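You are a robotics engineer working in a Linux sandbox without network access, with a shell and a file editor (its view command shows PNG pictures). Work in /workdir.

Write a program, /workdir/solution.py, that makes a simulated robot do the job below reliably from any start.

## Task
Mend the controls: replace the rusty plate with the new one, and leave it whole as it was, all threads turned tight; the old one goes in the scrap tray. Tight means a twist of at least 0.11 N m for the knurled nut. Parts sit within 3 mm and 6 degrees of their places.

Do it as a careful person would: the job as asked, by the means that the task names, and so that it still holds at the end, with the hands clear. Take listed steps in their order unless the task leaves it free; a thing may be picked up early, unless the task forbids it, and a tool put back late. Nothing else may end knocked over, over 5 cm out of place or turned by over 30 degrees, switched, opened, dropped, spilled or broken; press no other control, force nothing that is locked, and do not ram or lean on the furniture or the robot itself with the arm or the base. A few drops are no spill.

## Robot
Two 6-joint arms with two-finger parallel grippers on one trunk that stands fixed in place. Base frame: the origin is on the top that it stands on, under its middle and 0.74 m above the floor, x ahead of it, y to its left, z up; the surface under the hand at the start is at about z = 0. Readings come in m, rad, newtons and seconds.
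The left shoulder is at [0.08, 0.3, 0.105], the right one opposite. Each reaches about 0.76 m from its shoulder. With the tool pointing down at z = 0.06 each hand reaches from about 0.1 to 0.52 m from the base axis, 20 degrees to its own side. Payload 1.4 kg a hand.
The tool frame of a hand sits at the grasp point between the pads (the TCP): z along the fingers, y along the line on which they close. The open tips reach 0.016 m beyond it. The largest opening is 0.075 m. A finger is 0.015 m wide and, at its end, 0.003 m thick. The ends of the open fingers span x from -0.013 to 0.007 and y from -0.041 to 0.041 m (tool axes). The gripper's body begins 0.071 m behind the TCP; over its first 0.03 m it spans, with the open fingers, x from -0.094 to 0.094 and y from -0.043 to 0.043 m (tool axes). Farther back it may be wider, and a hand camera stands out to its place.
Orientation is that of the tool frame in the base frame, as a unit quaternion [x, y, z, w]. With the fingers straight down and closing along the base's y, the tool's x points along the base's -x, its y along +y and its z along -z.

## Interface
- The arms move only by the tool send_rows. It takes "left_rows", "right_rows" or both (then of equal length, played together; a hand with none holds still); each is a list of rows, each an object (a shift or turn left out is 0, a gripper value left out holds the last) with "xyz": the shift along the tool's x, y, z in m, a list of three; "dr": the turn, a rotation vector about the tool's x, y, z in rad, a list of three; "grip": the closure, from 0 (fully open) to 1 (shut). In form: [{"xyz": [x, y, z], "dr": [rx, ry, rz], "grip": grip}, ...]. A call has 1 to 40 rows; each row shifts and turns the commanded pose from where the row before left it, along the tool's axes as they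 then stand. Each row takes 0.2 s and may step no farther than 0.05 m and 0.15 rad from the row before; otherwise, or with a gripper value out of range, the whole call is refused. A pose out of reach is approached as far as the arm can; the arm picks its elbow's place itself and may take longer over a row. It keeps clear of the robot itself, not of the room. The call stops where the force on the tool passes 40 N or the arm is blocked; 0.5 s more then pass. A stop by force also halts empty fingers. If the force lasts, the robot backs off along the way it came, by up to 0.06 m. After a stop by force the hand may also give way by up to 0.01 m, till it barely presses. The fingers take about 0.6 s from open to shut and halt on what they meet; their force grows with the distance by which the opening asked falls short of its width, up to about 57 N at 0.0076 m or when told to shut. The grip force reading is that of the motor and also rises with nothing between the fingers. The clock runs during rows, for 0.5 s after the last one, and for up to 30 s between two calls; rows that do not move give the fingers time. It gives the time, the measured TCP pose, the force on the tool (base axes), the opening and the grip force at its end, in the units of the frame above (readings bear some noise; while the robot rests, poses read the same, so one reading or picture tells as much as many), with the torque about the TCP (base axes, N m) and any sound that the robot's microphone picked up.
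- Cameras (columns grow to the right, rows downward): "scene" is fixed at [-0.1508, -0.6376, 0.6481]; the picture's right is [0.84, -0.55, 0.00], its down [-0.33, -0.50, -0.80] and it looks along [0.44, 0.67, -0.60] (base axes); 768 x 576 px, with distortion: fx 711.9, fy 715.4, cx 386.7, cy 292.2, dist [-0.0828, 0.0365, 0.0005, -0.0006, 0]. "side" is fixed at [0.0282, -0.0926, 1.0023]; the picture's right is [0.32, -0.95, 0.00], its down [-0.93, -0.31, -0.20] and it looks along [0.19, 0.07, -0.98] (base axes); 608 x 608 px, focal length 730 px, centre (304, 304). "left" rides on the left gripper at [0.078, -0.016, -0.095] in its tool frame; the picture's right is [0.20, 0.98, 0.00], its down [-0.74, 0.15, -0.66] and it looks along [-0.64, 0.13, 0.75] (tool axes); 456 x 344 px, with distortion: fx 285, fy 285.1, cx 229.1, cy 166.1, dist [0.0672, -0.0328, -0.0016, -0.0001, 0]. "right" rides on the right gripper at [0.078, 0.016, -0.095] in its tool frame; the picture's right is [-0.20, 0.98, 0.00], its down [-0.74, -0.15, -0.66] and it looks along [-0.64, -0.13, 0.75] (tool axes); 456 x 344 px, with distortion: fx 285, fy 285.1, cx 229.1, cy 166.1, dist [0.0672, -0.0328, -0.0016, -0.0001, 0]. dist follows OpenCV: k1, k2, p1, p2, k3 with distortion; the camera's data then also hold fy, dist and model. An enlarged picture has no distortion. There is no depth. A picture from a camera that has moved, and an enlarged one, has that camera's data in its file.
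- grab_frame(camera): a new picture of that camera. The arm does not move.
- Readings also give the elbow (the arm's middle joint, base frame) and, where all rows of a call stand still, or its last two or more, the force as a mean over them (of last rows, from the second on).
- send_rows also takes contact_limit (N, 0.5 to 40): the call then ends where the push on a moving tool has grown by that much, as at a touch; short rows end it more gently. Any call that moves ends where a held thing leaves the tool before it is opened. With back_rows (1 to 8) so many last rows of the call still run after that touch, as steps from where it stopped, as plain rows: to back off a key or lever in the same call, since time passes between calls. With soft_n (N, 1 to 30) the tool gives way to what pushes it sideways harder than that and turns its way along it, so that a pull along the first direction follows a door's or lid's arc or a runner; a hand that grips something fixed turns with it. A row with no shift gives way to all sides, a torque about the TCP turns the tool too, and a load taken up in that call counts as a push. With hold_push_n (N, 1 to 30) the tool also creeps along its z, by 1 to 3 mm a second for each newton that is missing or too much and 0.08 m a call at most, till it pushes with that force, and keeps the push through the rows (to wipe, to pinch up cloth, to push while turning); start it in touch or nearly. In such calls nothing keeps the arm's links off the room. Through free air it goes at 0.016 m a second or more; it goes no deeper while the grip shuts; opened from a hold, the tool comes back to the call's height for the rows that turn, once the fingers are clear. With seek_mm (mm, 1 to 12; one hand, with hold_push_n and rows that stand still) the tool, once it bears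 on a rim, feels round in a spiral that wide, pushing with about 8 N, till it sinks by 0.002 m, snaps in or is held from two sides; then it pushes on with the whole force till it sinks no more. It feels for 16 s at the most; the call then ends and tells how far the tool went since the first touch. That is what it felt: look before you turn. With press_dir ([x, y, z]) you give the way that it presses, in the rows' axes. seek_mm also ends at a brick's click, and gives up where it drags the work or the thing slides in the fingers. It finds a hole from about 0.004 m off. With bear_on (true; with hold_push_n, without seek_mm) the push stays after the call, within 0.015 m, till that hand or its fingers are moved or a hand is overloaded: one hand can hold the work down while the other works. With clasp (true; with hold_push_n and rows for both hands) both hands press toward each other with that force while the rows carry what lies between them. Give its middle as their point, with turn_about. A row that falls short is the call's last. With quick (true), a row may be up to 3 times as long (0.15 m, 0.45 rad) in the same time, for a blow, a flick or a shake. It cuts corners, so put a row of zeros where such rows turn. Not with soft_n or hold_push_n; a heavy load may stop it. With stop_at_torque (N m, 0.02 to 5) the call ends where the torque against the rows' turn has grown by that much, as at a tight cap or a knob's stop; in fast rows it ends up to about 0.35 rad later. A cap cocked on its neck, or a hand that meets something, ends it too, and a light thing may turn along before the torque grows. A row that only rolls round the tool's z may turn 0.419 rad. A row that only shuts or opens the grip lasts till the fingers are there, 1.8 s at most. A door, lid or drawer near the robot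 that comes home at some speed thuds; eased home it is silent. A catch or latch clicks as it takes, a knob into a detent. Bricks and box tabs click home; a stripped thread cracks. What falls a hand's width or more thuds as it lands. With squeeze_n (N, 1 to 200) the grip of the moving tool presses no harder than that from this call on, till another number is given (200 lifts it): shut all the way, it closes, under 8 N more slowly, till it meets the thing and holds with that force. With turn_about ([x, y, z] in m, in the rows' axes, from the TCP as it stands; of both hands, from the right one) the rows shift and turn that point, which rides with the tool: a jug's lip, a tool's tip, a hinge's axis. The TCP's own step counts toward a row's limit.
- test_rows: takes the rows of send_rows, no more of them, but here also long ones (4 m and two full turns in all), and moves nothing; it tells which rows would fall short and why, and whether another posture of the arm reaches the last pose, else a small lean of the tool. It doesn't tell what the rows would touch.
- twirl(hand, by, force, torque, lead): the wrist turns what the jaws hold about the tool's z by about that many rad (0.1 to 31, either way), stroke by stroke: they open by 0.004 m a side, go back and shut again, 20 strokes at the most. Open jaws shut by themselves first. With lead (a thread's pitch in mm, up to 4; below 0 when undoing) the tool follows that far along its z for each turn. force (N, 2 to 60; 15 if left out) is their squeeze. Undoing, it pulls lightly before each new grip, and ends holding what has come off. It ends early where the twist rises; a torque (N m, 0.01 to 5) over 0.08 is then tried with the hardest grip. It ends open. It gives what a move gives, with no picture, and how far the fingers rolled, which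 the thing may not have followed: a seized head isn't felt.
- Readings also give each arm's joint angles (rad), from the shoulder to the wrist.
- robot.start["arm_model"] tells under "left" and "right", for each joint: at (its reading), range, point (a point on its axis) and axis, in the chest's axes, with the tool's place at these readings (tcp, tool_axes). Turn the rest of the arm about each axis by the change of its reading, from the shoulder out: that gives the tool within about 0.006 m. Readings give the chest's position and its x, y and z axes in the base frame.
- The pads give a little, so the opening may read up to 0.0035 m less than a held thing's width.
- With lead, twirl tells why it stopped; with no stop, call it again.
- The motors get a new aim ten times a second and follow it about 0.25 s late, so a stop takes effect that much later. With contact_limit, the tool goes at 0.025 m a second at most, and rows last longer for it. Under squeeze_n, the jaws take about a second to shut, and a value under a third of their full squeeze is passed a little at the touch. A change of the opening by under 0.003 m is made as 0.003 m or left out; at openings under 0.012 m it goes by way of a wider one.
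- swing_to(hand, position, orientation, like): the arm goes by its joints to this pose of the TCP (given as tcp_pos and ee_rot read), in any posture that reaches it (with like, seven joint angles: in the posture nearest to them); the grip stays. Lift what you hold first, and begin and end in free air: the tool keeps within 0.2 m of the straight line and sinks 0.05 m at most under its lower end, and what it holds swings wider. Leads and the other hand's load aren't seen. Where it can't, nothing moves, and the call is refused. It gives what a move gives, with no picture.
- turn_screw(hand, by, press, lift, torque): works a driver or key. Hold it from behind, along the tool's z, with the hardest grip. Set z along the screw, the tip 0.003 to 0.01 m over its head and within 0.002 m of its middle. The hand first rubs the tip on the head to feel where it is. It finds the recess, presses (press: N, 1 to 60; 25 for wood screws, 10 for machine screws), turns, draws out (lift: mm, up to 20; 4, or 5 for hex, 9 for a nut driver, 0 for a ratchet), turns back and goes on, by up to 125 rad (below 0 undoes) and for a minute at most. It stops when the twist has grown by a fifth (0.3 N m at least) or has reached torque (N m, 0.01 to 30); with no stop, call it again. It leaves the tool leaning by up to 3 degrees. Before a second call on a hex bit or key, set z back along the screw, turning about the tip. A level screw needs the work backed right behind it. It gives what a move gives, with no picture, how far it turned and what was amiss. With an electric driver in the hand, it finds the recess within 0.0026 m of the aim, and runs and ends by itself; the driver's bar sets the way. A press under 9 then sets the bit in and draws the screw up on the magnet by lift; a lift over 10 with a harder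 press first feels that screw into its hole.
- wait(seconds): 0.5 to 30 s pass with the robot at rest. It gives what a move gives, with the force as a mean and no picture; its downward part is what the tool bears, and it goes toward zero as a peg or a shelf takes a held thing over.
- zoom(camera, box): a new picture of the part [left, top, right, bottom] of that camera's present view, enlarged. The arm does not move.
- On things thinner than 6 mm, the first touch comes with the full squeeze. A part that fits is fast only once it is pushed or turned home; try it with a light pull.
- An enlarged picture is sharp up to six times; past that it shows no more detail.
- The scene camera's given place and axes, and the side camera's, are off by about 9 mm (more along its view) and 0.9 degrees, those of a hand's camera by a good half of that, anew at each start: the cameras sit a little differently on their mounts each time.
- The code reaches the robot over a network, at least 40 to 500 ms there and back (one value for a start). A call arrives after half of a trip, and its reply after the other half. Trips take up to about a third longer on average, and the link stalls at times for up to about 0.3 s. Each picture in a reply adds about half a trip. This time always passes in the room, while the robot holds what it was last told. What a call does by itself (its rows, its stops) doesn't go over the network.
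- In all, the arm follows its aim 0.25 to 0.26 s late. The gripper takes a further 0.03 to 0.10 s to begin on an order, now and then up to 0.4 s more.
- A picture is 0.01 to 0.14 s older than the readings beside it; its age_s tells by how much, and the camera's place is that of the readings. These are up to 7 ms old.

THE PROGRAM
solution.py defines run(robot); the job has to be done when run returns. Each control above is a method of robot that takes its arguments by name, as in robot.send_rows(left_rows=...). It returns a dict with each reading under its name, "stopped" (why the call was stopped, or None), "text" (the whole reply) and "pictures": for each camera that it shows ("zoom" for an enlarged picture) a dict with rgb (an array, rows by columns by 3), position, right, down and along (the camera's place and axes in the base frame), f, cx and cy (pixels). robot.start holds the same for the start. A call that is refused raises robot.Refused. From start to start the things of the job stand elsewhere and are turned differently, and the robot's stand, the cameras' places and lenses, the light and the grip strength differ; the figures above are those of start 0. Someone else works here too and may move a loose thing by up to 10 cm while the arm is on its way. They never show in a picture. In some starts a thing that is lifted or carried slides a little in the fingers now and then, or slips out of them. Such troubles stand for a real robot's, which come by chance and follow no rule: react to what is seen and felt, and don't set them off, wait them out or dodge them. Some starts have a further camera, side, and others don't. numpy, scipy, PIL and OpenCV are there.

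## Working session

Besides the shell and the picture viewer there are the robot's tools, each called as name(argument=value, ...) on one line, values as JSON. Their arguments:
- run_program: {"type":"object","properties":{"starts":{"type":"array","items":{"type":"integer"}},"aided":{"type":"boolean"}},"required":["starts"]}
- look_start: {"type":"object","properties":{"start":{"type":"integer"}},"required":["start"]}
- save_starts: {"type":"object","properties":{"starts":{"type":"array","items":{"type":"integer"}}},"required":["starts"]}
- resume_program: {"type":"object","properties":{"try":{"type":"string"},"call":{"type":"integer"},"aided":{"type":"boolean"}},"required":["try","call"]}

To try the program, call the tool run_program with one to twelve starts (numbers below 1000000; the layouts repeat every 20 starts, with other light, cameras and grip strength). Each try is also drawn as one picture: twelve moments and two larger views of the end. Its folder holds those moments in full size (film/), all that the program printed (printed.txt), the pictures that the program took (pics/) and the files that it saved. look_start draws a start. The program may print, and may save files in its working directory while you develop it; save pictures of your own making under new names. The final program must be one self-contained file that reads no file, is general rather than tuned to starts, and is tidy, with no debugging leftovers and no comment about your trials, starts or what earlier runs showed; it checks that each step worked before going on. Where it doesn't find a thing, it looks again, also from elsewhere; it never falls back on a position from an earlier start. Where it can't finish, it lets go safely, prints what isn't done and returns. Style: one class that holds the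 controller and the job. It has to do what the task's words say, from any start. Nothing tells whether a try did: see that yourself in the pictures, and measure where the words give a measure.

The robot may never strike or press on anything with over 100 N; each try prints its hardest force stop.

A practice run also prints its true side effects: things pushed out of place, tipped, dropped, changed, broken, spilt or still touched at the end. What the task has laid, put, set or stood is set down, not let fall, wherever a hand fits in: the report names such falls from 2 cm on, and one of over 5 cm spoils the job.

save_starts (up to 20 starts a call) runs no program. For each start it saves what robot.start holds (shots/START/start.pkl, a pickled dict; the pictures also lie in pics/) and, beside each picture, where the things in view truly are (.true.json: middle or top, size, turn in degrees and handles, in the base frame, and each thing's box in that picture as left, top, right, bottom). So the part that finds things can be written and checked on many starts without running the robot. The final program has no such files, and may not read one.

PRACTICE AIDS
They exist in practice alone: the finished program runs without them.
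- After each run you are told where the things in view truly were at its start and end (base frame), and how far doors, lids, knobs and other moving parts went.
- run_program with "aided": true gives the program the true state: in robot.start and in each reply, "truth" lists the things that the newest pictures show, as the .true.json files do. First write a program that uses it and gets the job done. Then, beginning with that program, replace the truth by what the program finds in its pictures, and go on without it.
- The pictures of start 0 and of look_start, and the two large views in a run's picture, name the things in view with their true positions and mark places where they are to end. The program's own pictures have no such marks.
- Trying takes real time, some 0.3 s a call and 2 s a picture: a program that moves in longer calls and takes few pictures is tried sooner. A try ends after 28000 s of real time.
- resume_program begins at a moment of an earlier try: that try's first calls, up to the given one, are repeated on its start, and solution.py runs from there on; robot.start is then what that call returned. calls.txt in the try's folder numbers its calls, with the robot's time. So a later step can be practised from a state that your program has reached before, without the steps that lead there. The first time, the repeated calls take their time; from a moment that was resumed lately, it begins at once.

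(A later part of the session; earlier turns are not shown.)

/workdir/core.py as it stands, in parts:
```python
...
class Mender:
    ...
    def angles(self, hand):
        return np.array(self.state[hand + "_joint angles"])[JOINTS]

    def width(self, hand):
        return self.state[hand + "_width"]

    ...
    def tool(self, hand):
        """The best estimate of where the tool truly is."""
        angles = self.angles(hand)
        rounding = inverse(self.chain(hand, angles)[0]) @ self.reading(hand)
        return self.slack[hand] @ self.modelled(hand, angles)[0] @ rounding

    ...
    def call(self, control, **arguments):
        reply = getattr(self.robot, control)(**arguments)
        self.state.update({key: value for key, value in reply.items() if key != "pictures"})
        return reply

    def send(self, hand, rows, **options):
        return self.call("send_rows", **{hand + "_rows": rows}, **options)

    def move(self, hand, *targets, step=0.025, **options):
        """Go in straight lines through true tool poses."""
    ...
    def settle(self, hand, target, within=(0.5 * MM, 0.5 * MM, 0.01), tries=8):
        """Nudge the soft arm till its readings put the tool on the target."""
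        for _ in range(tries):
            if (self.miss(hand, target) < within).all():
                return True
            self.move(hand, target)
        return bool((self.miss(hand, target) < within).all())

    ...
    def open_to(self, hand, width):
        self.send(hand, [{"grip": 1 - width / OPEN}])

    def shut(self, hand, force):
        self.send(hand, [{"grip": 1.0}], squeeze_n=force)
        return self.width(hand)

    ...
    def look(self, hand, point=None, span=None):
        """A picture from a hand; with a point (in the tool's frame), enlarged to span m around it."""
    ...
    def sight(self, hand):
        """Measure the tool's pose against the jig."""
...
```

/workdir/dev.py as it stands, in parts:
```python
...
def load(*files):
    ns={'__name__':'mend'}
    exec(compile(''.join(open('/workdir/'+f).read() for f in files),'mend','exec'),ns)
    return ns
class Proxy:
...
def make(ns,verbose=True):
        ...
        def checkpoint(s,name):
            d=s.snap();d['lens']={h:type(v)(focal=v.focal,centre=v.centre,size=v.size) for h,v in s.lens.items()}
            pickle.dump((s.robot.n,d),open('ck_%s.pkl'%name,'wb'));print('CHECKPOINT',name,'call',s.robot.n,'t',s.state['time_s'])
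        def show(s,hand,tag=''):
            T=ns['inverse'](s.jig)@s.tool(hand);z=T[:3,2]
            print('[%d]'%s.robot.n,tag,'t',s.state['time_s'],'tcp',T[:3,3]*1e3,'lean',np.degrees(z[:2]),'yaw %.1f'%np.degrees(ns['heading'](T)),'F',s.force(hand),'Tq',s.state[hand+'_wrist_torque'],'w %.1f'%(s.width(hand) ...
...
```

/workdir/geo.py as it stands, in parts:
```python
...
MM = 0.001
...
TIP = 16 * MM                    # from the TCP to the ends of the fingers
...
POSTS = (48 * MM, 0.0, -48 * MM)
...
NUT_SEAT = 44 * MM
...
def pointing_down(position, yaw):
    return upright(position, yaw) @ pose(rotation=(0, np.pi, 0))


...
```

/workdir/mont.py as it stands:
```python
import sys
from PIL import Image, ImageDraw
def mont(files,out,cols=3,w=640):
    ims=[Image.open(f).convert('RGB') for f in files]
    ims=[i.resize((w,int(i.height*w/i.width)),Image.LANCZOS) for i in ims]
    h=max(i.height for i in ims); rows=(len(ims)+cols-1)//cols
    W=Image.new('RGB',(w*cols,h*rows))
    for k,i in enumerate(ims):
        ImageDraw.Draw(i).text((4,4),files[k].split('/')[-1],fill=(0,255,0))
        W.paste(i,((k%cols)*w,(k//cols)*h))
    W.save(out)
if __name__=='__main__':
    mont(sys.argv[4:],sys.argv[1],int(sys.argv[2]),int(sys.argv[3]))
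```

View /workdir/runs/006_start5/film.png

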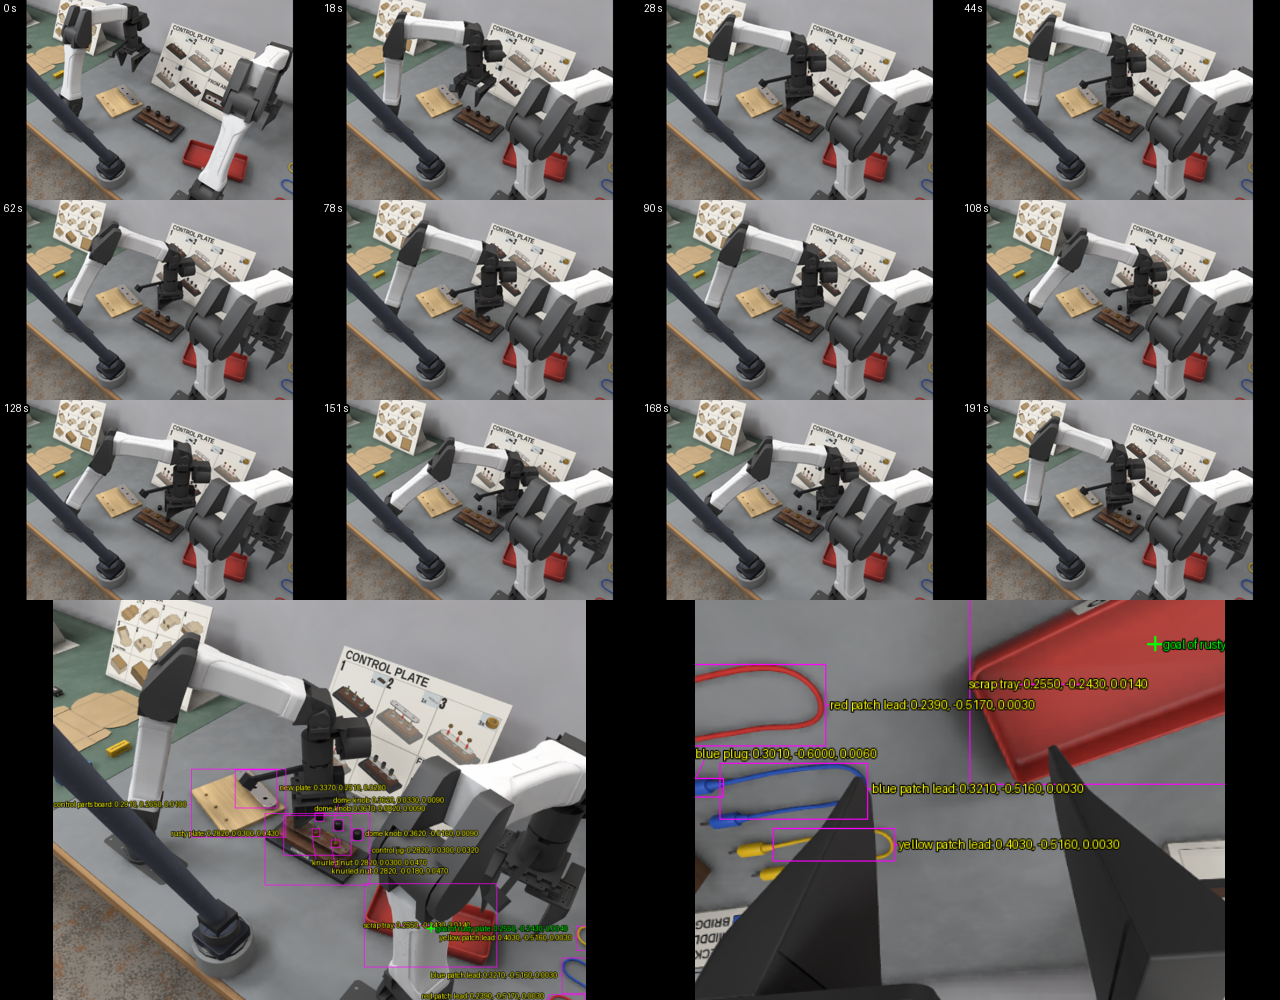

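```bash
cd /workdir && P=runs/006_start5/pics; python3 mont.py v/a.png 3 456 $P/037_zoom.png $P/040_zoom.png $P/053_zoom.png $P/067_zoom.png $P/076_zoom.png $P/078_left.png $P/208_zoom.png $P/216_zoom.png runs/006_start5/ov/0056_jig.jpg
```

```text
(no output)
```

View /workdir/v/a.png

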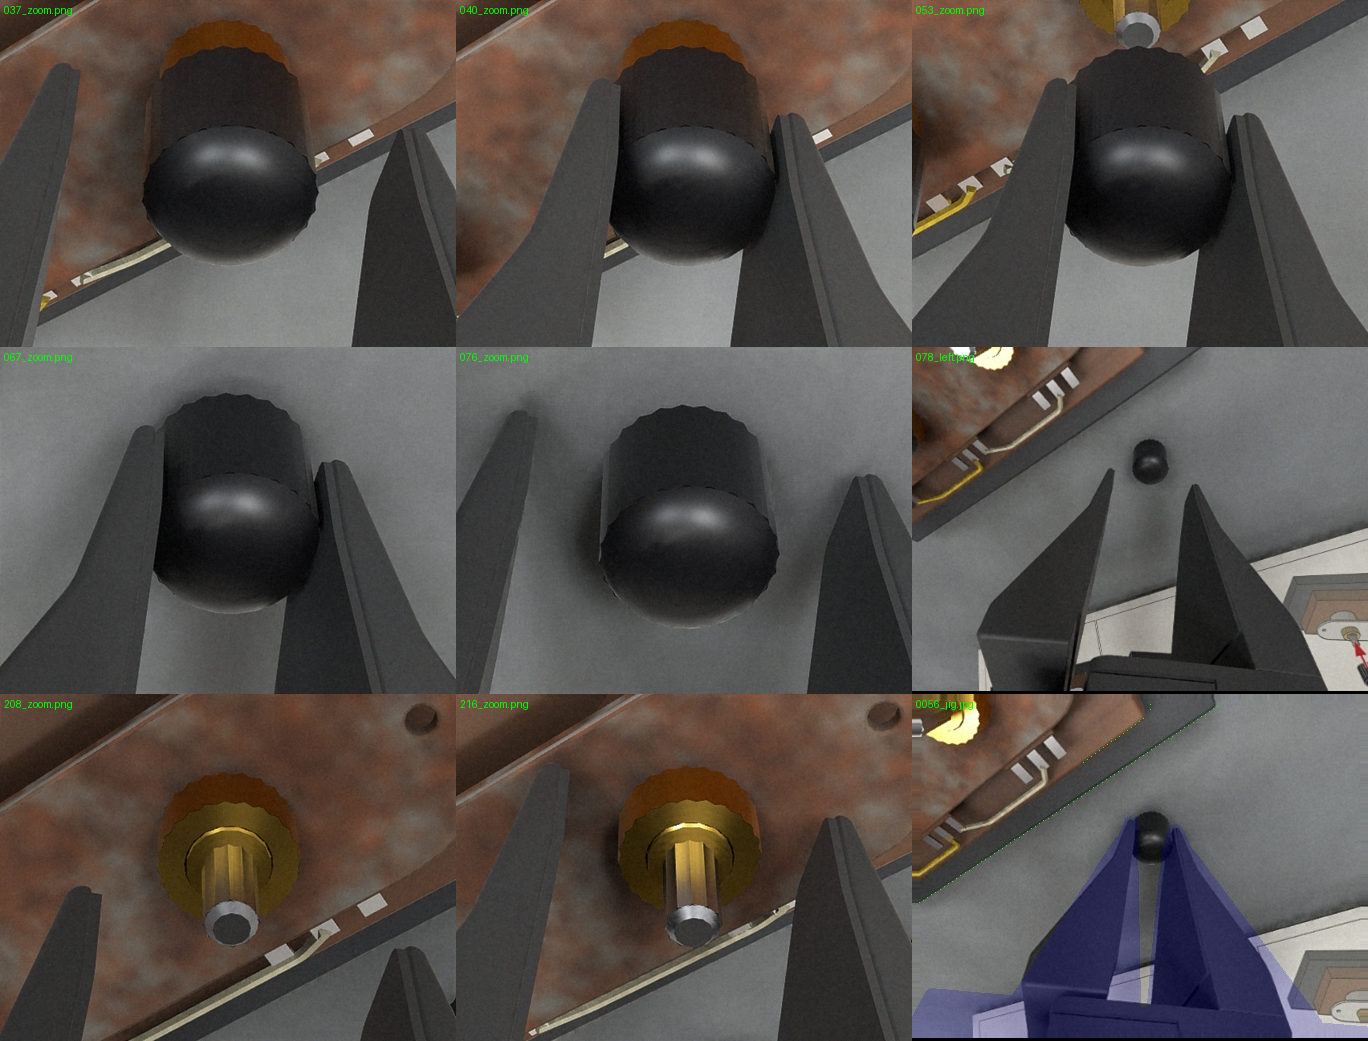

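```bash
cd /workdir && cat > solution.py <<'E'
import sys; sys.path.insert(0,'/workdir')
import dev
ns=dev.load('geo.py','core.py');globals().update({k:v for k,v in ns.items() if not k.startswith('__')})
def run(robot):
    m=dev.make(ns)(robot,'006_start5/ck_nut0.pkl');h='left'
    m.show(h,'start');print(m.angles(h))
    m.shut(h,30);m.show(h,'shut');m.look(h,(0,0,10*MM),0.05)
    for k in range(8):
        r=m.call('twirl',hand=h,by=-6.28,force=30,lead=-1.0,torque=0.5);m.show(h,'twirl');m.sight(h);m.show(h,'seen');m.look(h,(0,0,10*MM),0.05)
        print([t for t in m.robot.truth if 'nut' in t['name'] and t['centre'][1]>0.06])
        if m.width(h)<0.018: break
    print(r['text'])
    m.checkpoint('off')
E
```

```text
(no output)
```

resume_program(try="006_start5", call=187, aided=true)

```text
start 5: the program ran to its end; ended at 243 s after 5 calls; force stops 0; side effects: cp nut0 is still touched; picture: runs/007_start5/film.png
truly, at the start (base frame, m): new plate middle [0.337, 0.251, 0.02], turned -108.0 degrees; knurled nut middle [0.282, 0.078, 0.047], turned -90.0 degrees; dome knob middle [0.282, 0.078, 0.062], turned -90.0 degrees; knurled nut middle [0.282, 0.03, 0.047], turned -90.0 degrees; dome knob middle [0.282, 0.03, 0.062], turned -90.0 degrees; knurled nut middle [0.282, -0.018, 0.047], turned -90.0 degrees; dome knob middle [0.282, -0.018, 0.062], turned -90.0 degrees; rusty plate middle [0.282, 0.03, 0.043], turned -90.0 degrees; scrap tray top [0.255, -0.243, 0.004], turned -75.0 degrees; control parts board middle [0.291, 0.265, 0.01], turned -108.0 degrees; scrap tray middle [0.255, -0.243, 0.014], turned -75.0 degrees; yellow patch lead middle [0.403, -0.516, 0.003]; blue patch lead middle [0.321, -0.516, 0.003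]; red patch lead middle [0.239, -0.517, 0.003]; control jig middle [0.282, 0.03, 0.032], turned -90.0 degrees; control leaflet middle [0.565, 0.017, 0.133], turned -95.0 degrees
truly, at the end (base frame, m): new plate middle [0.337, 0.251, 0.02], turned -108.0 degrees; knurled nut middle [0.282, 0.078, 0.047], turned 8.0 degrees; dome knob middle [0.361, 0.082, 0.009], turned -90.0 degrees; knurled nut middle [0.282, 0.03, 0.047], turned -90.0 degrees; dome knob middle [0.362, 0.033, 0.009], turned -90.0 degrees; knurled nut middle [0.282, -0.018, 0.047], turned -90.0 degrees; dome knob middle [0.362, -0.016, 0.009], turned -90.0 degrees; rusty plate middle [0.282, 0.03, 0.043], turned -90.0 degrees; scrap tray top [0.255, -0.243, 0.004], turned -75.0 degrees; control jig middle [0.282, 0.03, 0.032], turned -90.0 degrees; scrap tray middle [0.255, -0.243, 0.014], turned -75.0 degrees; control parts board middle [0.291, 0.265, 0.01], turned -108.0 degrees; red patch lead middle [0.239, -0.517, 0.003]; blue patch lead middle [0.321, -0.516, 0.003]; yellow patch lead middle [0.403, -0.516, 0.003]; blue plug middle [0.301, -0.6, 0.006], turned 125.0 degrees
resumed 189.8 190.6
[187] start t 189.8 tcp [-0.04 47.75 60.62] lean [-0.02  0.08] yaw -46.0 F [-2.2  2.2 -0.9] Tq [0.02, -0.03, -0.02] w 28.8 0.0
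[0.74 0.39 1.61 1.21 1.54 0.  ]
[188] shut t 192.4 tcp [ 0.17 47.66 60.54] lean [0.09 0.04] yaw -46.1 F [-0.3 -0.3 -0.2] Tq [0.04, -0.07, 0.02] w 14.7 26.5
   [190] STOPPED twirl: the arm has no room for the strokes
   [190] twirl says: fingers rolled: -1.798 | strokes: 5 | stopped: the arm has no room for the strokes
[190] twirl t 241.7 tcp [ 3.37 53.57 59.39] lean [-0.61  0.58] yaw 80.0 F [-1.3 -1.9  0.1] Tq [0.07, -0.01, 0.03] w 14.7 26.1
[191] seen t 241.7 tcp [ 1.81 55.24 59.41] lean [-0.41  0.45] yaw 80.0 F [-1.3 -1.9  0.1] Tq [0.07, -0.01, 0.03] w 14.7 26.1
[{'name': 'knurled nut', 'centre': [0.282, 0.078, 0.047], 'size': [0.016, 0.016, 0.006], 'yaw': 8.0, 'tilt': 0, 'foot_top_z': [0.044, 0.051]}]
time_s: 241.7
left_tcp_pos: [0.2887, 0.0939, 0.06]
left_ee_rot: [-0.666, 0.745, 0.038, -0.021]
left_contact_force: [-1.3, -1.9, 0.1]
left_wrist_torque: [0.07, -0.01, 0.03]
left_width: 0.0147
left_grip_force: 26.1
left_joint angles: [0.595, 0.155, 0.0, 1.92, 1.15, 1.55, 2.054]
left_elbow: [0.1101, 0.2662, 0.3661]
right_tcp_pos: [0.2366, -0.3676, 0.1403]
right_ee_rot: [-0.002, 1.0, -0.002, 0.001]
right_contact_force: [-0.3, 0.2, 0.2]
right_wrist_torque: [0.02, 0.01, -0.02]
right_width: 0.075
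right_grip_force: 0.0
right_joint angles: [-0.293, -0.159, 0.0, 1.909, 1.388, 1.574, -0.297]
right_elbow: [0.039, -0.294, 0.3658]
chest position: [0.0002, -0.0001, 0.1051]
chest axes: [[1.0, 0.0, 0.0], [0.0, 1.0, 0.0], [0.0, 0.0, 1.0]]
fingers rolled: -1.798
strokes: 5
stopped: the arm has no room for the strokes
CHECKPOINT off call 192 t 241.7
```

```bash
cd /workdir && cat > solution.py <<'E'
import sys; sys.path.insert(0,'/workdir')
import dev
ns=dev.load('geo.py','core.py');globals().update({k:v for k,v in ns.items() if not k.startswith('__')})
def run(robot):
    m=dev.make(ns)(robot,'006_start5/ck_nut0.pkl');h='left'
    y=POSTS[0];z=NUT_SEAT+1*MM+TIP
    P=lambda yaw,z: m.jig@pointing_down((0,y,z),yaw)
    def roll(a,b,z0,z1,**o):
        n=int(np.ceil(abs(b-a)/0.11));return m.move(h,*[P(a+(b-a)*k/n,z0+(z1-z0)*k/n) for k in range(1,n+1)],**o)
    def nut(): print('    ',[(t['centre'],t['yaw'],t['tilt'],t['foot_top_z']) for t in m.robot.truth if 'nut' in t['name'] and t['centre'][1]>0.06])
    lo,hi=-0.8-1.5,-0.8+1.5;a=-0.8
    for k in range(12):
        m.open_to(h,0.026);roll(a,lo,z,z);m.show(h,'back');m.sight(h);m.show(h,'seen');m.settle(h,P(lo,z),(1*MM,1*MM,0.02),3)
        m.shut(h,30);m.show(h,'shut')
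        roll(lo,hi,z,z+0.4*MM);z+=0.4*MM;a=hi;m.show(h,'rolled');m.sight(h);m.show(h,'seen');nut()
        before=m.tool(h)[2,3]
        m.send(h,[{'xyz':[0,0,-0.002]}]*2);m.show(h,'pull');m.look(h,(0,0,10*MM),0.05);nut()
        if m.tool(h)[2,3]-before>2.5*MM: break
        m.send(h,[{'xyz':[0,0,0.004]}])
    m.checkpoint('off')
E
```

```text
(no output)
```

resume_program(try="006_start5", call=187, aided=true)

```text
start 5: the program ran to its end; ended at 440 s after 126 calls; force stops 0; side effects: cp nut0 is still touched; picture: runs/008_start5/film.png
truly, at the start (base frame, m): new plate middle [0.337, 0.251, 0.02], turned -108.0 degrees; knurled nut middle [0.282, 0.078, 0.047], turned -90.0 degrees; dome knob middle [0.282, 0.078, 0.062], turned -90.0 degrees; knurled nut middle [0.282, 0.03, 0.047], turned -90.0 degrees; dome knob middle [0.282, 0.03, 0.062], turned -90.0 degrees; knurled nut middle [0.282, -0.018, 0.047], turned -90.0 degrees; dome knob middle [0.282, -0.018, 0.062], turned -90.0 degrees; rusty plate middle [0.282, 0.03, 0.043], turned -90.0 degrees; scrap tray top [0.255, -0.243, 0.004], turned -75.0 degrees; control parts board middle [0.291, 0.265, 0.01], turned -108.0 degrees; scrap tray middle [0.255, -0.243, 0.014], turned -75.0 degrees; yellow patch lead middle [0.403, -0.516, 0.003]; blue patch lead middle [0.321, -0.516, 0.003]; red patch lead middle [0.239, -0.517, 0.003]; control jig middle [0.282, 0.03, 0.032], turned -90.0 degrees; control leaflet middle [0.565, 0.017, 0.133], turned -95.0 degrees
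truly, at the end (base frame, m): new plate middle [0.337, 0.251, 0.02], turned -108.0 degrees; knurled nut middle [0.282, 0.078, 0.052], turned 163.0 degrees; dome knob middle [0.361, 0.082, 0.009], turned -90.0 degrees; knurled nut middle [0.282, 0.03, 0.047], turned -90.0 degrees; dome knob middle [0.362, 0.033, 0.009], turned -90.0 degrees; knurled nut middle [0.282, -0.018, 0.047], turned -90.0 degrees; dome knob middle [0.362, -0.016, 0.009], turned -90.0 degrees; rusty plate middle [0.282, 0.03, 0.043], turned -90.0 degrees; scrap tray top [0.255, -0.243, 0.004], turned -75.0 degrees; control jig middle [0.282, 0.03, 0.032], turned -90.0 degrees; scrap tray middle [0.255, -0.243, 0.014], turned -75.0 degrees; control parts board middle [0.291, 0.265, 0.01], turned -108.0 degrees; red patch lead middle [0.239, -0.517, 0.003]; blue patch lead middle [0.321, -0.516, 0.003]; yellow patch lead middle [0.403, -0.516, 0.003]; blue plug middle [0.301, -0.6, 0.006], turned 125.0 degrees
lean [-0.26  0.2 ] yaw 39.6 F [ 2.8 -3.9  2.2] Tq [0.1, 0.01, -0.02] w 14.7 26.5
   [290] fit jig share 0.75 n 70 sigma [0.2  1.26 1.64] [0.45 0.37 0.19]
[290] seen t 396.0 tcp [-0.7  48.3  62.75] lean [-0.26  0.17] yaw 39.3 F [ 2.8 -3.9  2.2] Tq [0.1, 0.01, -0.02] w 14.7 26.5
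     [([0.282, 0.078, 0.051], -179.0, 0, [0.048, 0.054])]
[291] pull t 397.7 tcp [-1.12 48.61 62.82] lean [-0.41  0.24] yaw 39.3 F [-2.4  0.4 -1.5] Tq [-0.03, 0.04, -0.03] w 14.7 26.9
     [([0.282, 0.078, 0.051], -179.0, 0, [0.048, 0.054])]
[295] back t 406.9 tcp [ 1.37 45.44 65.85] lean [ 0.29 -0.43] yaw -131.3 F [ 3.4 -2.9  1.3] Tq [0.05, 0.02, 0.05] w 25.8 0.0
[296] seen t 406.9 tcp [ 0.7  45.42 66.28] lean [ 0.41 -0.36] yaw -130.8 F [ 3.4 -2.9  1.3] Tq [0.05, 0.02, 0.05] w 25.8 0.0
[298] shut t 409.9 tcp [-0.54 48.16 65.29] lean [0.12 0.05] yaw -131.9 F [ 0.2 -0.9  0.2] Tq [0.03, 0.05, 0.05] w 14.7 26.9
[299] rolled t 416.4 tcp [-1.23 48.84 63.68] lean [0.12 0.46] yaw 39.5 F [1.1 0.4 1.2] Tq [-0.09, -0.05, -0.07] w 14.7 26.9
   [300] fit jig share 0.74 n 67 sigma [0.21 1.32 1.75] [0.45 0.4  0.2 ]
   [300] fit jig share 0.63 n 68 sigma [ 0.32 19.99 10.14] [2.87 4.09 0.29]
[300] seen t 416.4 tcp [-1.23 48.84 63.68] lean [0.12 0.46] yaw 39.5 F [1.1 0.4 1.2] Tq [-0.09, -0.05, -0.07] w 14.7 26.9
     [([0.282, 0.078, 0.051], -8.0, 0, [0.048, 0.054])]
[301] pull t 418.2 tcp [-1.18 49.49 63.73] lean [0.11 0.46] yaw 39.7 F [-0.8 -0.2 -0.9] Tq [0.08, 0.07, -0.05] w 14.7 27.1
     [([0.282, 0.078, 0.051], -8.0, 0, [0.048, 0.054])]
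[305] back t 427.4 tcp [ 0.12 46.23 65.24] lean [-0.2  -0.13] yaw -131.0 F [-2.3  2.3 -2. ] Tq [0.0, -0.02, 0.05] w 25.5 0.1
[306] seen t 427.4 tcp [ 0.37 45.92 65.63] lean [-0.13 -0.15] yaw -131.0 F [-2.3  2.3 -2. ] Tq [0.0, -0.02, 0.05] w 25.5 0.1
[308] shut t 430.4 tcp [-0.16 48.17 66.24] lean [-0.01 -0.29] yaw -132.2 F [ 1.8 -0.9 -0.6] Tq [0.02, 0.04, 0.06] w 14.7 27.3
[309] rolled t 436.9 tcp [-0.4  48.81 64.73] lean [-0.27  0.66] yaw 39.2 F [ 0.9 -1.5 -0.2] Tq [-0.11, -0.04, -0.04] w 14.7 27.8
   [310] fit jig share 0.67 n 61 sigma [0.22 1.41 1.84] [0.45 0.41 0.2 ]
[310] seen t 436.9 tcp [ 0.29 53.88 59.95] lean [-0.63 -0.7 ] yaw 38.7 F [ 0.9 -1.5 -0.2] Tq [-0.11, -0.04, -0.04] w 14.7 27.8
     [([0.282, 0.078, 0.052], 163.0, 0, [0.048, 0.055])]
[311] pull t 438.7 tcp [ 0.05 54.21 60.1 ] lean [-0.66 -0.58] yaw 38.6 F [-0.3 -1.8 -0.9] Tq [0.06, 0.06, -0.12] w 14.7 27.3
     [([0.282, 0.078, 0.052], 163.0, 0, [0.048, 0.055])]
CHECKPOINT off call 313 t 440.2
```

```bash
cd /workdir && grep -E "rolled|\[\(|pull" runs/008_start5/printed.txt | cut -c1-170; ls runs/008_start5/ov | tr '\n' ' '; ls runs/008_start5/pics/*zoom.png | tail -3
```

```text
[195] rolled t 207.1 tcp [ 0.68 47.69 61.62] lean [-0.21  0.39] yaw 39.0 F [-1.4  1.6  0.6] Tq [-0.07, -0.06, -0.11] w 14.7 27.1
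     [([0.282, 0.078, 0.048], 81.0, 0, [0.044, 0.051])]
[197] pull t 208.9 tcp [ 1.05 49.76 61.28] lean [-0.17  0.43] yaw 39.0 F [-2.1  1.  -1.6] Tq [-0.05, 0.01, -0.03] w 14.7 26.7
     [([0.282, 0.078, 0.048], 81.0, 0, [0.044, 0.051])]
[205] rolled t 227.8 tcp [ 0.42 48.48 60.93] lean [-0.23  0.38] yaw 39.5 F [ 5.4 -3.1 -0.2] Tq [-0.13, 0.02, -0.07] w 15.0 26.7
     [([0.282, 0.078, 0.048], -106.0, 0, [0.045, 0.051])]
[207] pull t 229.6 tcp [ 0.03 49.35 60.24] lean [-0.33  0.53] yaw 39.5 F [-3.2  1.2 -4. ] Tq [-0.09, -0.07, -0.05] w 15.0 26.8
     [([0.282, 0.078, 0.048], -106.0, 0, [0.045, 0.051])]
[216] rolled t 249.3 tcp [-1.33 46.59 61.76] lean [-0.6  0.3] yaw 39.0 F [ 1.3 -1.1  0.3] Tq [-0.15, -0.08, -0.05] w 14.7 26.8
     [([0.282, 0.078, 0.048], 63.0, 0, [0.045, 0.052])]
[218] pull t 251.0 tcp [-0.83 47.64 62.33] lean [-0.66  0.5 ] yaw 39.0 F [ 0.1 -0.7 -0.5] Tq [-0.18, -0.14, -0.06] w 14.7 27.2
     [([0.282, 0.078, 0.048], 64.0, 0, [0.045, 0.052])]
[226] rolled t 269.9 tcp [-1.25 47.24 61.2 ] lean [-0.5   0.24] yaw 39.2 F [ 1.5 -0.5  0. ] Tq [-0.18, 0.02, -0.07] w 14.7 27.9
     [([0.282, 0.078, 0.049], -126.0, 0, [0.045, 0.052])]
[228] pull t 271.6 tcp [-0.61 48.41 60.51] lean [-0.65  0.38] yaw 39.4 F [-0.3 -0.4  0.1] Tq [-0.02, 0.08, -0.09] w 14.7 27.4
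     [([0.282, 0.078, 0.049], -126.0, 0, [0.045, 0.052])]
[236] rolled t 290.2 tcp [-1.04 47.25 61.35] lean [-0.44  0.08] yaw 39.0 F [ 1.4 -1.9  1.2] Tq [-0.13, -0.1, -0.04] w 14.7 26.0
     [([0.282, 0.078, 0.049], 46.0, 0, [0.046, 0.052])]
[238] pull t 292.0 tcp [-1.09 48.06 61.2 ] lean [-0.52  0.17] yaw 38.6 F [-1.1 -0.7 -0.9] Tq [0.1, 0.08, -0.06] w 14.7 26.3
     [([0.282, 0.078, 0.049], 46.0, 0, [0.046, 0.052])]
[246] rolled t 310.9 tcp [-0.97 48.04 62.82] lean [-0.07  0.09] yaw 39.5 F [-4.1  1.7  0. ] Tq [-0.14, -0.14, -0.08] w 15.0 27.4
     [([0.282, 0.078, 0.049], -143.0, 0, [0.046, 0.053])]
[248] pull t 312.7 tcp [-1.15 48.04 62.27] lean [-0.28  0.24] yaw 39.4 F [-2.4  0.8 -0.3] Tq [-0.03, -0.04, -0.04] w 15.0 27.5
     [([0.282, 0.078, 0.049], -143.0, 0, [0.046, 0.053])]
[256] rolled t 331.5 tcp [-0.92 48.12 63.28] lean [-0.03  0.13] yaw 39.4 F [ 2.  -0.6  0.7] Tq [-0.16, -0.06, -0.06] w 14.7 26.8
     [([0.282, 0.078, 0.05], 26.0, 0, [0.046, 0.053])]
[258] pull t 333.2 tcp [-1.23 48.33 63.45] lean [-0.18  0.2 ] yaw 39.3 F [ 0.9 -1.3 -0.3] Tq [-0.02, 0.07, -0.07] w 14.7 26.6
     [([0.282, 0.078, 0.05], 26.0, 0, [0.046, 0.053])]
[268] rolled t 353.9 tcp [ 0.09 48.7  63.32] lean [-0.67  0.17] yaw 39.5 F [ 4.2 -3.3  1.3] Tq [0.0, 0.04, -0.04] w 14.7 27.4
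     [([0.282, 0.078, 0.05], -160.0, 0, [0.047, 0.053])]
[270] pull t 355.6 tcp [-0.38 57.98 51.56] lean [-1.13 -0.09] yaw 39.3 F [ 0.9 -0.9 -0.6] Tq [-0.01, 0.09, -0.05] w 14.7 27.2
     [([0.282, 0.078, 0.05], -160.0, 0, [0.047, 0.053])]
[279] rolled t 375.6 tcp [-1.79 48.06 63.17] lean [-0.62  0.11] yaw 39.5 F [ 2.1 -3.7  0.9] Tq [-0.08, 0.01, -0.04] w 15.0 27.1
     [([0.282, 0.078, 0.05], 12.0, 0, [0.047, 0.054])]
[281] pull t 377.4 tcp [-2.22 48.26 63.28] lean [-0.48  0.03] yaw 39.6 F [-3.1  0.3 -2.5] Tq [-0.08, 0.01, -0.05] w 15.0 27.5
     [([0.282, 0.078, 0.05], 12.0, 0, [0.047, 0.054])]
[289] rolled t 396.0 tcp [-1.98 47.99 63.64] lean [-0.26  0.2 ] yaw 39.6 F [ 2.8 -3.9  2.2] Tq [0.1, 0.01, -0.02] w 14.7 26.5
     [([0.282, 0.078, 0.051], -179.0, 0, [0.048, 0.054])]
[291] pull t 397.7 tcp [-1.12 48.61 62.82] lean [-0.41  0.24] yaw 39.3 F [-2.4  0.4 -1.5] Tq [-0.03, 0.04, -0.03] w 14.7 26.9
     [([0.282, 0.078, 0.051], -179.0, 0, [0.048, 0.054])]
[299] rolled t 416.4 tcp [-1.23 48.84 63.68] lean [0.12 0.46] yaw 39.5 F [1.1 0.4 1.2] Tq [-0.09, -0.05, -0.07] w 14.7 26.9
     [([0.282, 0.078, 0.051], -8.0, 0, [0.048, 0.054])]
[301] pull t 418.2 tcp [-1.18 49.49 63.73] lean [0.11 0.46] yaw 39.7 F [-0.8 -0.2 -0.9] Tq [0.08, 0.07, -0.05] w 14.7 27.1
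     [([0.282, 0.078, 0.051], -8.0, 0, [0.048, 0.054])]
[309] rolled t 436.9 tcp [-0.4  48.81 64.73] lean [-0.27  0.66] yaw 39.2 F [ 0.9 -1.5 -0.2] Tq [-0.11, -0.04, -0.04] w 14.7 27.8
     [([0.282, 0.078, 0.052], 163.0, 0, [0.048, 0.055])]
[311] pull t 438.7 tcp [ 0.05 54.21 60.1 ] lean [-0.66 -0.58] yaw 38.6 F [-0.3 -1.8 -0.9] Tq [0.06, 0.06, -0.12] w 14.7 27.3
     [([0.282, 0.078, 0.052], 163.0, 0, [0.048, 0.055])]
0190_jig.jpg 0196_jig.jpg 0202_jig.jpg 0206_jig.jpg 0212_jig.jpg 0217_jig.jpg 0223_jig.jpg 0227_jig.jpg 0233_jig.jpg 0237_jig.jpg 0243_jig.jpg 0247_jig.jpg 0253_jig.jpg 0257_jig.jpg 0263_jig.jpg 0269_jig.jpg 0275_jig.jpg 0280_jig.jpg 0286_jig.jpg 0290_jig.jpg 0296_jig.jpg 0300_jig.jpg 0306_jig.jpg 0310_jig.jpg runs/008_start5/pics/335_zoom.png
runs/008_start5/pics/346_zoom.png
runs/008_start5/pics/356_zoom.png
```

```bash
cd /workdir && cat > solution.py <<'E'
import sys; sys.path.insert(0,'/workdir')
import dev
ns=dev.load('geo.py','core.py');globals().update({k:v for k,v in ns.items() if not k.startswith('__')})
def run(robot):
    m=dev.make(ns)(robot,'008_start5/ck_off.pkl');h='left'
    import pickle; old=pickle.load(open('/workdir/runs/006_start5/ck_nut0.pkl','rb'))[1]
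    m.errors,m.doubt,m.slack=old['errors'],old['doubt'],old['slack']
    y=POSTS[0];z=NUT_SEAT+5.4*MM+TIP
    P=lambda yaw,z: m.jig@pointing_down((0,y,z),yaw)
    def roll(a,b,z0,z1,**o):
        n=int(np.ceil(abs(b-a)/0.11));return m.move(h,*[P(a+(b-a)*k/n,z0+(z1-z0)*k/n) for k in range(1,n+1)],**o)
    def nut(): print('    ',[(t['centre'],t['yaw'],t['tilt'],t['foot_top_z']) for t in m.robot.truth if 'nut' in t['name'] and t['centre'][1]>0.06])
    lo,hi=-0.8-1.5,-0.8+1.5;a=hi
    for k in range(12):
        m.open_to(h,0.026);roll(a,lo,z,z);m.show(h,'back');m.settle(h,P(lo,z),(1*MM,1*MM,0.02),2)
        m.shut(h,30);m.show(h,'shut')
        roll(lo,hi,z,z+0.36*MM);z+=0.36*MM;a=hi;m.show(h,'rolled')
        before=m.tool(h)[2,3]
        m.send(h,[{'xyz':[0,0,-0.003]}]*2);m.show(h,'pull');m.look(h,(0,0,10*MM),0.05);nut()
        if m.tool(h)[2,3]-before>2.5*MM: break
        m.send(h,[{'xyz':[0,0,0.006]}])
    m.checkpoint('off')
E
O=runs/008_start5/ov; python3 mont.py v/a.png 3 456 $O/0196_jig.jpg $O/0269_jig.jpg $O/0310_jig.jpg $O/0190_jig.jpg $O/0263_jig.jpg runs/008_start5/pics/356_zoom.png
```

```text
(no output)
```

View /workdir/v/a.png

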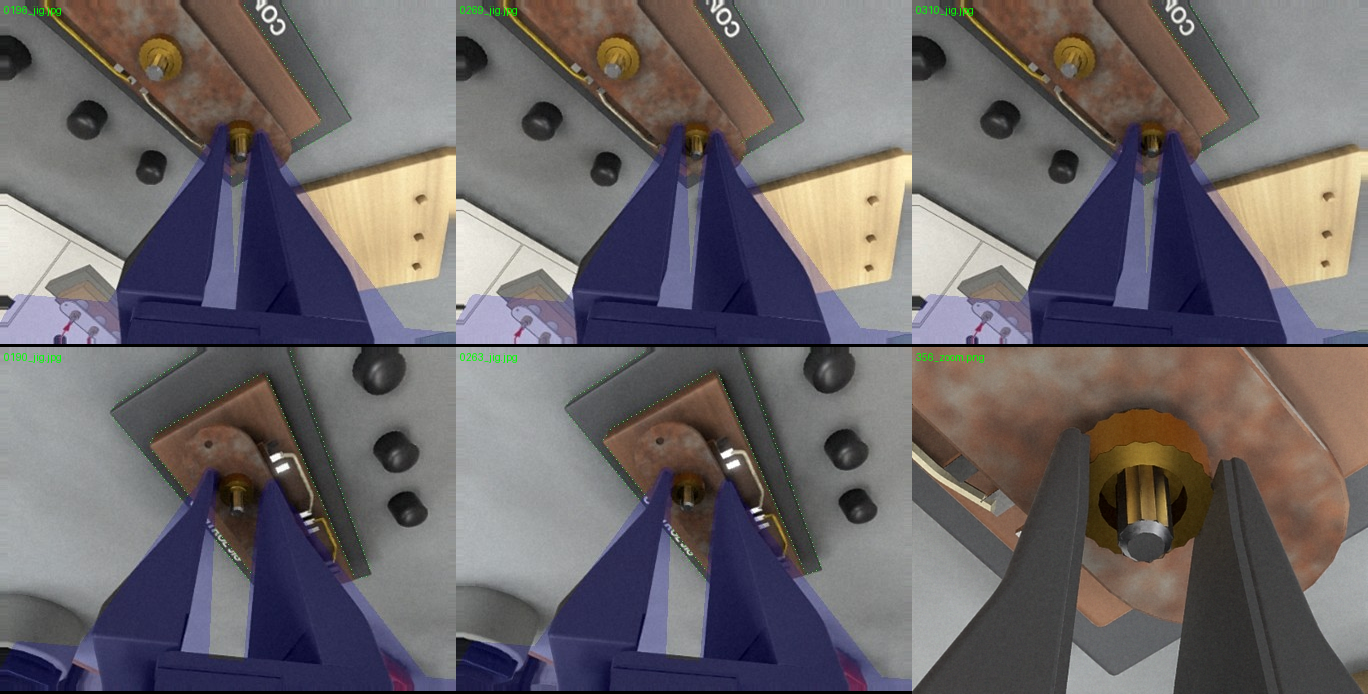

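resume_program(try="008_start5", call=313, aided=true)

```text
start 5: the program ran to its end; ended at 459 s after 7 calls; force stops 0; side effects: cp nut0 is still touched; picture: runs/009_start5/film.png
truly, at the start (base frame, m): new plate middle [0.337, 0.251, 0.02], turned -108.0 degrees; knurled nut middle [0.282, 0.078, 0.047], turned -90.0 degrees; dome knob middle [0.282, 0.078, 0.062], turned -90.0 degrees; knurled nut middle [0.282, 0.03, 0.047], turned -90.0 degrees; dome knob middle [0.282, 0.03, 0.062], turned -90.0 degrees; knurled nut middle [0.282, -0.018, 0.047], turned -90.0 degrees; dome knob middle [0.282, -0.018, 0.062], turned -90.0 degrees; rusty plate middle [0.282, 0.03, 0.043], turned -90.0 degrees; scrap tray top [0.255, -0.243, 0.004], turned -75.0 degrees; control parts board middle [0.291, 0.265, 0.01], turned -108.0 degrees; scrap tray middle [0.255, -0.243, 0.014], turned -75.0 degrees; yellow patch lead middle [0.403, -0.516, 0.003]; blue patch lead middle [0.321, -0.516, 0.003]; red patch lead middle [0.239, -0.517, 0.003]; control jig middle [0.282, 0.03, 0.032], turned -90.0 degrees; control leaflet middle [0.565, 0.017, 0.133], turned -95.0 degrees
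truly, at the end (base frame, m): new plate middle [0.337, 0.251, 0.02], turned -108.0 degrees; knurled nut middle [0.28, 0.079, 0.057], turned -27.0 degrees; dome knob middle [0.361, 0.082, 0.009], turned -90.0 degrees; knurled nut middle [0.282, 0.03, 0.047], turned -90.0 degrees; dome knob middle [0.362, 0.033, 0.009], turned -90.0 degrees; knurled nut middle [0.282, -0.018, 0.047], turned -90.0 degrees; dome knob middle [0.362, -0.016, 0.009], turned -90.0 degrees; rusty plate middle [0.282, 0.03, 0.043], turned -90.0 degrees; scrap tray top [0.255, -0.243, 0.004], turned -75.0 degrees; control jig middle [0.282, 0.03, 0.032], turned -90.0 degrees; scrap tray middle [0.255, -0.243, 0.014], turned -75.0 degrees; control parts board middle [0.291, 0.265, 0.01], turned -108.0 degrees; red patch lead middle [0.239, -0.517, 0.003]; blue patch lead middle [0.321, -0.516, 0.003]; yellow patch lead middle [0.403, -0.516, 0.003]; blue plug middle [0.301, -0.6, 0.006], turned 125.0 degrees
resumed 440.2 440.2
[315] back t 447.9 tcp [ 1.69 46.   64.14] lean [0.04 0.03] yaw -131.0 F [ 0.1 -1.1  0. ] Tq [0.01, -0.02, 0.07] w 25.8 0.1
[317] shut t 450.4 tcp [ 0.48 47.43 65.41] lean [ 0.45 -0.27] yaw -131.9 F [-0.7  0.3 -0.6] Tq [-0.01, -0.01, 0.06] w 14.7 27.1
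[318] rolled t 456.9 tcp [ 1.41 48.16 67.06] lean [ 0.24 -0.16] yaw 39.7 F [ 4.4 -4.   1.3] Tq [0.01, 0.09, -0.04] w 14.7 27.0
[319] pull t 458.1 tcp [-0.73 48.86 70.51] lean [-0.09  0.07] yaw 39.7 F [-1.3 -0.1 -1.9] Tq [-0.02, -0.05, -0.03] w 14.7 26.0
     [([0.28, 0.079, 0.057], -27.0, 0, [0.054, 0.06])]
CHECKPOINT off call 320 t 458.1
```

```bash
cd /workdir && cat > solution.py <<'E'
import sys; sys.path.insert(0,'/workdir')
import dev
ns=dev.load('geo.py','core.py');globals().update({k:v for k,v in ns.items() if not k.startswith('__')})
def run(robot):
    m=dev.make(ns)(robot,'009_start5/ck_off.pkl');h='left'
    y=POSTS[0]
    P=lambda yaw,z,dx=0: m.jig@pointing_down((dx,y,z),yaw)
    def roll(a,b,z0,z1,**o):
        n=int(np.ceil(abs(b-a)/0.11));return m.move(h,*[P(a+(b-a)*k/n,z0+(z1-z0)*k/n) for k in range(1,n+1)],**o)
    def nut(): print('    ',[(t['centre'],t['yaw'],t['tilt'],t['foot_top_z']) for t in m.robot.truth if 'nut' in t['name'] and t['centre'][1]>0.06])
    lo,hi=-0.8-1.5,-0.8+1.5
    m.move(h,P(hi,0.095),step=0.005);m.look(h,(0,0,20*MM),0.06);nut()
    roll(hi,-0.8,0.095,0.095);m.settle(h,P(-0.8,0.095));m.look(h,(0,0,14*MM),0.035);m.look(h,(0,0,55*MM),0.04)
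    roll(-0.8,hi,0.095,0.09);m.settle(h,P(hi,0.085));m.show(h,'hover');m.look(h,(0,0,20*MM),0.05);nut()
    m.move(h,P(hi,0.070),step=0.004);m.show(h,'on shaft');m.look(h,(0,0,10*MM),0.05);nut()
    for k in range(5):
        m.send(h,[{'xyz':[0,0,0.002]}]);m.show(h,'lower');m.look(h,(0,0,10*MM),0.05);nut()
    m.checkpoint('seated')
    z=m.tool(h)[2,3]
    for k in range(16):
        r=roll(hi,lo,z,z-0.36*MM,stop_at_torque=0.15);z-=0.36*MM;m.show(h,'rolled');m.look(h,(0,0,10*MM),0.05);nut()
        if r['stopped']: break
        m.open_to(h,0.026);roll(lo,hi,z,z);m.settle(h,P(hi,z),(1*MM,1*MM,0.02),2)
        m.shut(h,20);m.show(h,'shut')
    m.checkpoint('snug')
E
```

```text
(no output)
```

resume_program(try="009_start5", call=320, aided=true)

```text
start 5: the program ran to its end; ended at 538 s after 51 calls; force stops 0; side effects: cp jig is still touched; picture: runs/010_start5/film.png
truly, at the start (base frame, m): new plate middle [0.337, 0.251, 0.02], turned -108.0 degrees; knurled nut middle [0.282, 0.078, 0.047], turned -90.0 degrees; dome knob middle [0.282, 0.078, 0.062], turned -90.0 degrees; knurled nut middle [0.282, 0.03, 0.047], turned -90.0 degrees; dome knob middle [0.282, 0.03, 0.062], turned -90.0 degrees; knurled nut middle [0.282, -0.018, 0.047], turned -90.0 degrees; dome knob middle [0.282, -0.018, 0.062], turned -90.0 degrees; rusty plate middle [0.282, 0.03, 0.043], turned -90.0 degrees; scrap tray top [0.255, -0.243, 0.004], turned -75.0 degrees; control parts board middle [0.291, 0.265, 0.01], turned -108.0 degrees; scrap tray middle [0.255, -0.243, 0.014], turned -75.0 degrees; yellow patch lead middle [0.403, -0.516, 0.003]; blue patch lead middle [0.321, -0.516, 0.003]; red patch lead middle [0.239, -0.517, 0.003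]; control jig middle [0.282, 0.03, 0.032], turned -90.0 degrees; control leaflet middle [0.565, 0.017, 0.133], turned -95.0 degrees
truly, at the end (base frame, m): new plate middle [0.337, 0.251, 0.02], turned -108.0 degrees; knurled nut middle [0.282, 0.078, 0.051], turned -9.0 degrees; dome knob middle [0.361, 0.082, 0.009], turned -90.0 degrees; knurled nut middle [0.282, 0.03, 0.047], turned -90.0 degrees; dome knob middle [0.362, 0.033, 0.009], turned -90.0 degrees; knurled nut middle [0.282, -0.018, 0.047], turned -90.0 degrees; dome knob middle [0.362, -0.016, 0.009], turned -90.0 degrees; rusty plate middle [0.282, 0.03, 0.043], turned -90.0 degrees; scrap tray top [0.255, -0.243, 0.004], turned -75.0 degrees; control jig middle [0.282, 0.03, 0.032], turned -90.0 degrees; scrap tray middle [0.255, -0.243, 0.014], turned -75.0 degrees; control parts board middle [0.291, 0.265, 0.01], turned -108.0 degrees; red patch lead middle [0.239, -0.517, 0.003]; blue patch lead middle [0.321, -0.516, 0.003]; yellow patch lead middle [0.403, -0.516, 0.003]; blue plug middle [0.301, -0.6, 0.006], turned 125.0 degrees
resumed 458.1 458.5
     [([0.279, 0.08, 0.081], -26.0, 0, [0.078, 0.084])]
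[342] hover t 485.9 tcp [-0.09 48.2  84.5 ] lean [-0.09  0.07] yaw 39.9 F [ 1.8 -0.1  0.2] Tq [-0.01, -0.03, -0.04] w 14.7 26.1
     [([0.281, 0.079, 0.071], -31.0, 0, [0.068, 0.075])]
[344] on shaft t 488.0 tcp [-0.94 47.22 72.44] lean [0.37 0.09] yaw 40.4 F [ 1.  -1.3  2.1] Tq [0.04, 0.07, 0.02] w 14.7 26.1
     [([0.28, 0.078, 0.06], -31.0, 1, [0.056, 0.063])]
[346] lower t 489.5 tcp [-1.4  46.55 70.49] lean [0.52 0.01] yaw 40.3 F [ 0.6 -0.2  1.7] Tq [0.04, 0.01, -0.03] w 14.7 25.6
     [([0.28, 0.078, 0.057], -31.0, 1, [0.054, 0.061])]
[348] lower t 490.9 tcp [-1.66 46.57 68.77] lean [0.52 0.01] yaw 40.5 F [ 0.8 -0.8  1. ] Tq [0.06, 0.07, -0.03] w 14.7 26.3
     [([0.28, 0.078, 0.056], -31.0, 1, [0.052, 0.059])]
[350] lower t 492.4 tcp [-0.98 47.26 67.67] lean [0.51 0.01] yaw 40.6 F [0.  0.1 2.3] Tq [-0.01, -0.08, 0.04] w 14.7 26.1
     [([0.28, 0.078, 0.055], -31.0, 1, [0.051, 0.058])]
[352] lower t 493.9 tcp [-1.06 47.18 67.56] lean [ 0.56 -0.09] yaw 40.4 F [ 0.6 -0.3  3.4] Tq [0.08, -0.09, 0.05] w 14.7 26.2
     [([0.28, 0.078, 0.055], -31.0, 1, [0.051, 0.058])]
[354] lower t 495.4 tcp [-0.55 47.6  67.56] lean [ 0.55 -0.08] yaw 40.5 F [-1.3  1.2  3.1] Tq [0.05, -0.06, 0.04] w 14.7 25.8
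     [([0.28, 0.078, 0.055], -31.0, 1, [0.051, 0.058])]
CHECKPOINT seated call 355 t 495.4
[356] rolled t 502.7 tcp [ 0.73 46.86 65.17] lean [ 0.18 -0.02] yaw -131.1 F [ 2.3 -3.1  4.1] Tq [-0.01, 0.13, 0.08] w 14.7 25.5
     [([0.282, 0.078, 0.052], 157.0, 0, [0.048, 0.055])]
[362] shut t 514.8 tcp [ 0.64 47.01 66.66] lean [ 0.46 -0.47] yaw 40.2 F [ 0.7 -2.4  0.3] Tq [-0.02, -0.01, 0.01] w 15.0 16.4
[363] rolled t 523.3 tcp [ 0.51 47.73 67.02] lean [-0.16  0.45] yaw -131.0 F [ 1.5 -1.   1. ] Tq [-0.02, -0.01, 0.05] w 15.0 16.4
     [([0.282, 0.078, 0.051], -14.0, 0, [0.048, 0.054])]
[369] shut t 535.4 tcp [ 0.86 47.13 66.68] lean [ 0.24 -0.19] yaw 40.3 F [-3.1  1.8 -0.1] Tq [-0.02, -0.03, -0.07] w 15.0 16.6
   [370] STOPPED send_rows: stopped in row 3 (left hand): the held thing left the tool; the commanded pose is now the measured one
   [370] send_rows says: stopped in row 3 (left hand): the held thing left the tool; the commanded pose is now the measured one
[370] rolled t 537.4 tcp [ 1.7  47.22 69.11] lean [ 0.53 -0.8 ] yaw 27.0 F [ 1.1 -0.8  0.4] Tq [0.21, 0.06, -0.03] w 5.7 22.4
     [([0.282, 0.078, 0.051], -9.0, 0, [0.048, 0.054])]
CHECKPOINT snug call 371 t 537.4
```

```bash
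cd /workdir && ls runs/010_start5/pics/ | grep png | tr '\n' ' '; python3 mont.py v/a.png 3 456 $(ls runs/010_start5/pics/*zoom.png | tail -13 | sed -n '1,5p;10,13p')
```

```text
368_zoom.png 370_zoom.png 381_zoom.png 382_zoom.png 392_zoom.png 394_zoom.png 397_zoom.png 399_zoom.png 401_zoom.png 403_zoom.png 405_zoom.png 407_zoom.png 415_zoom.png 422_zoom.png 
```

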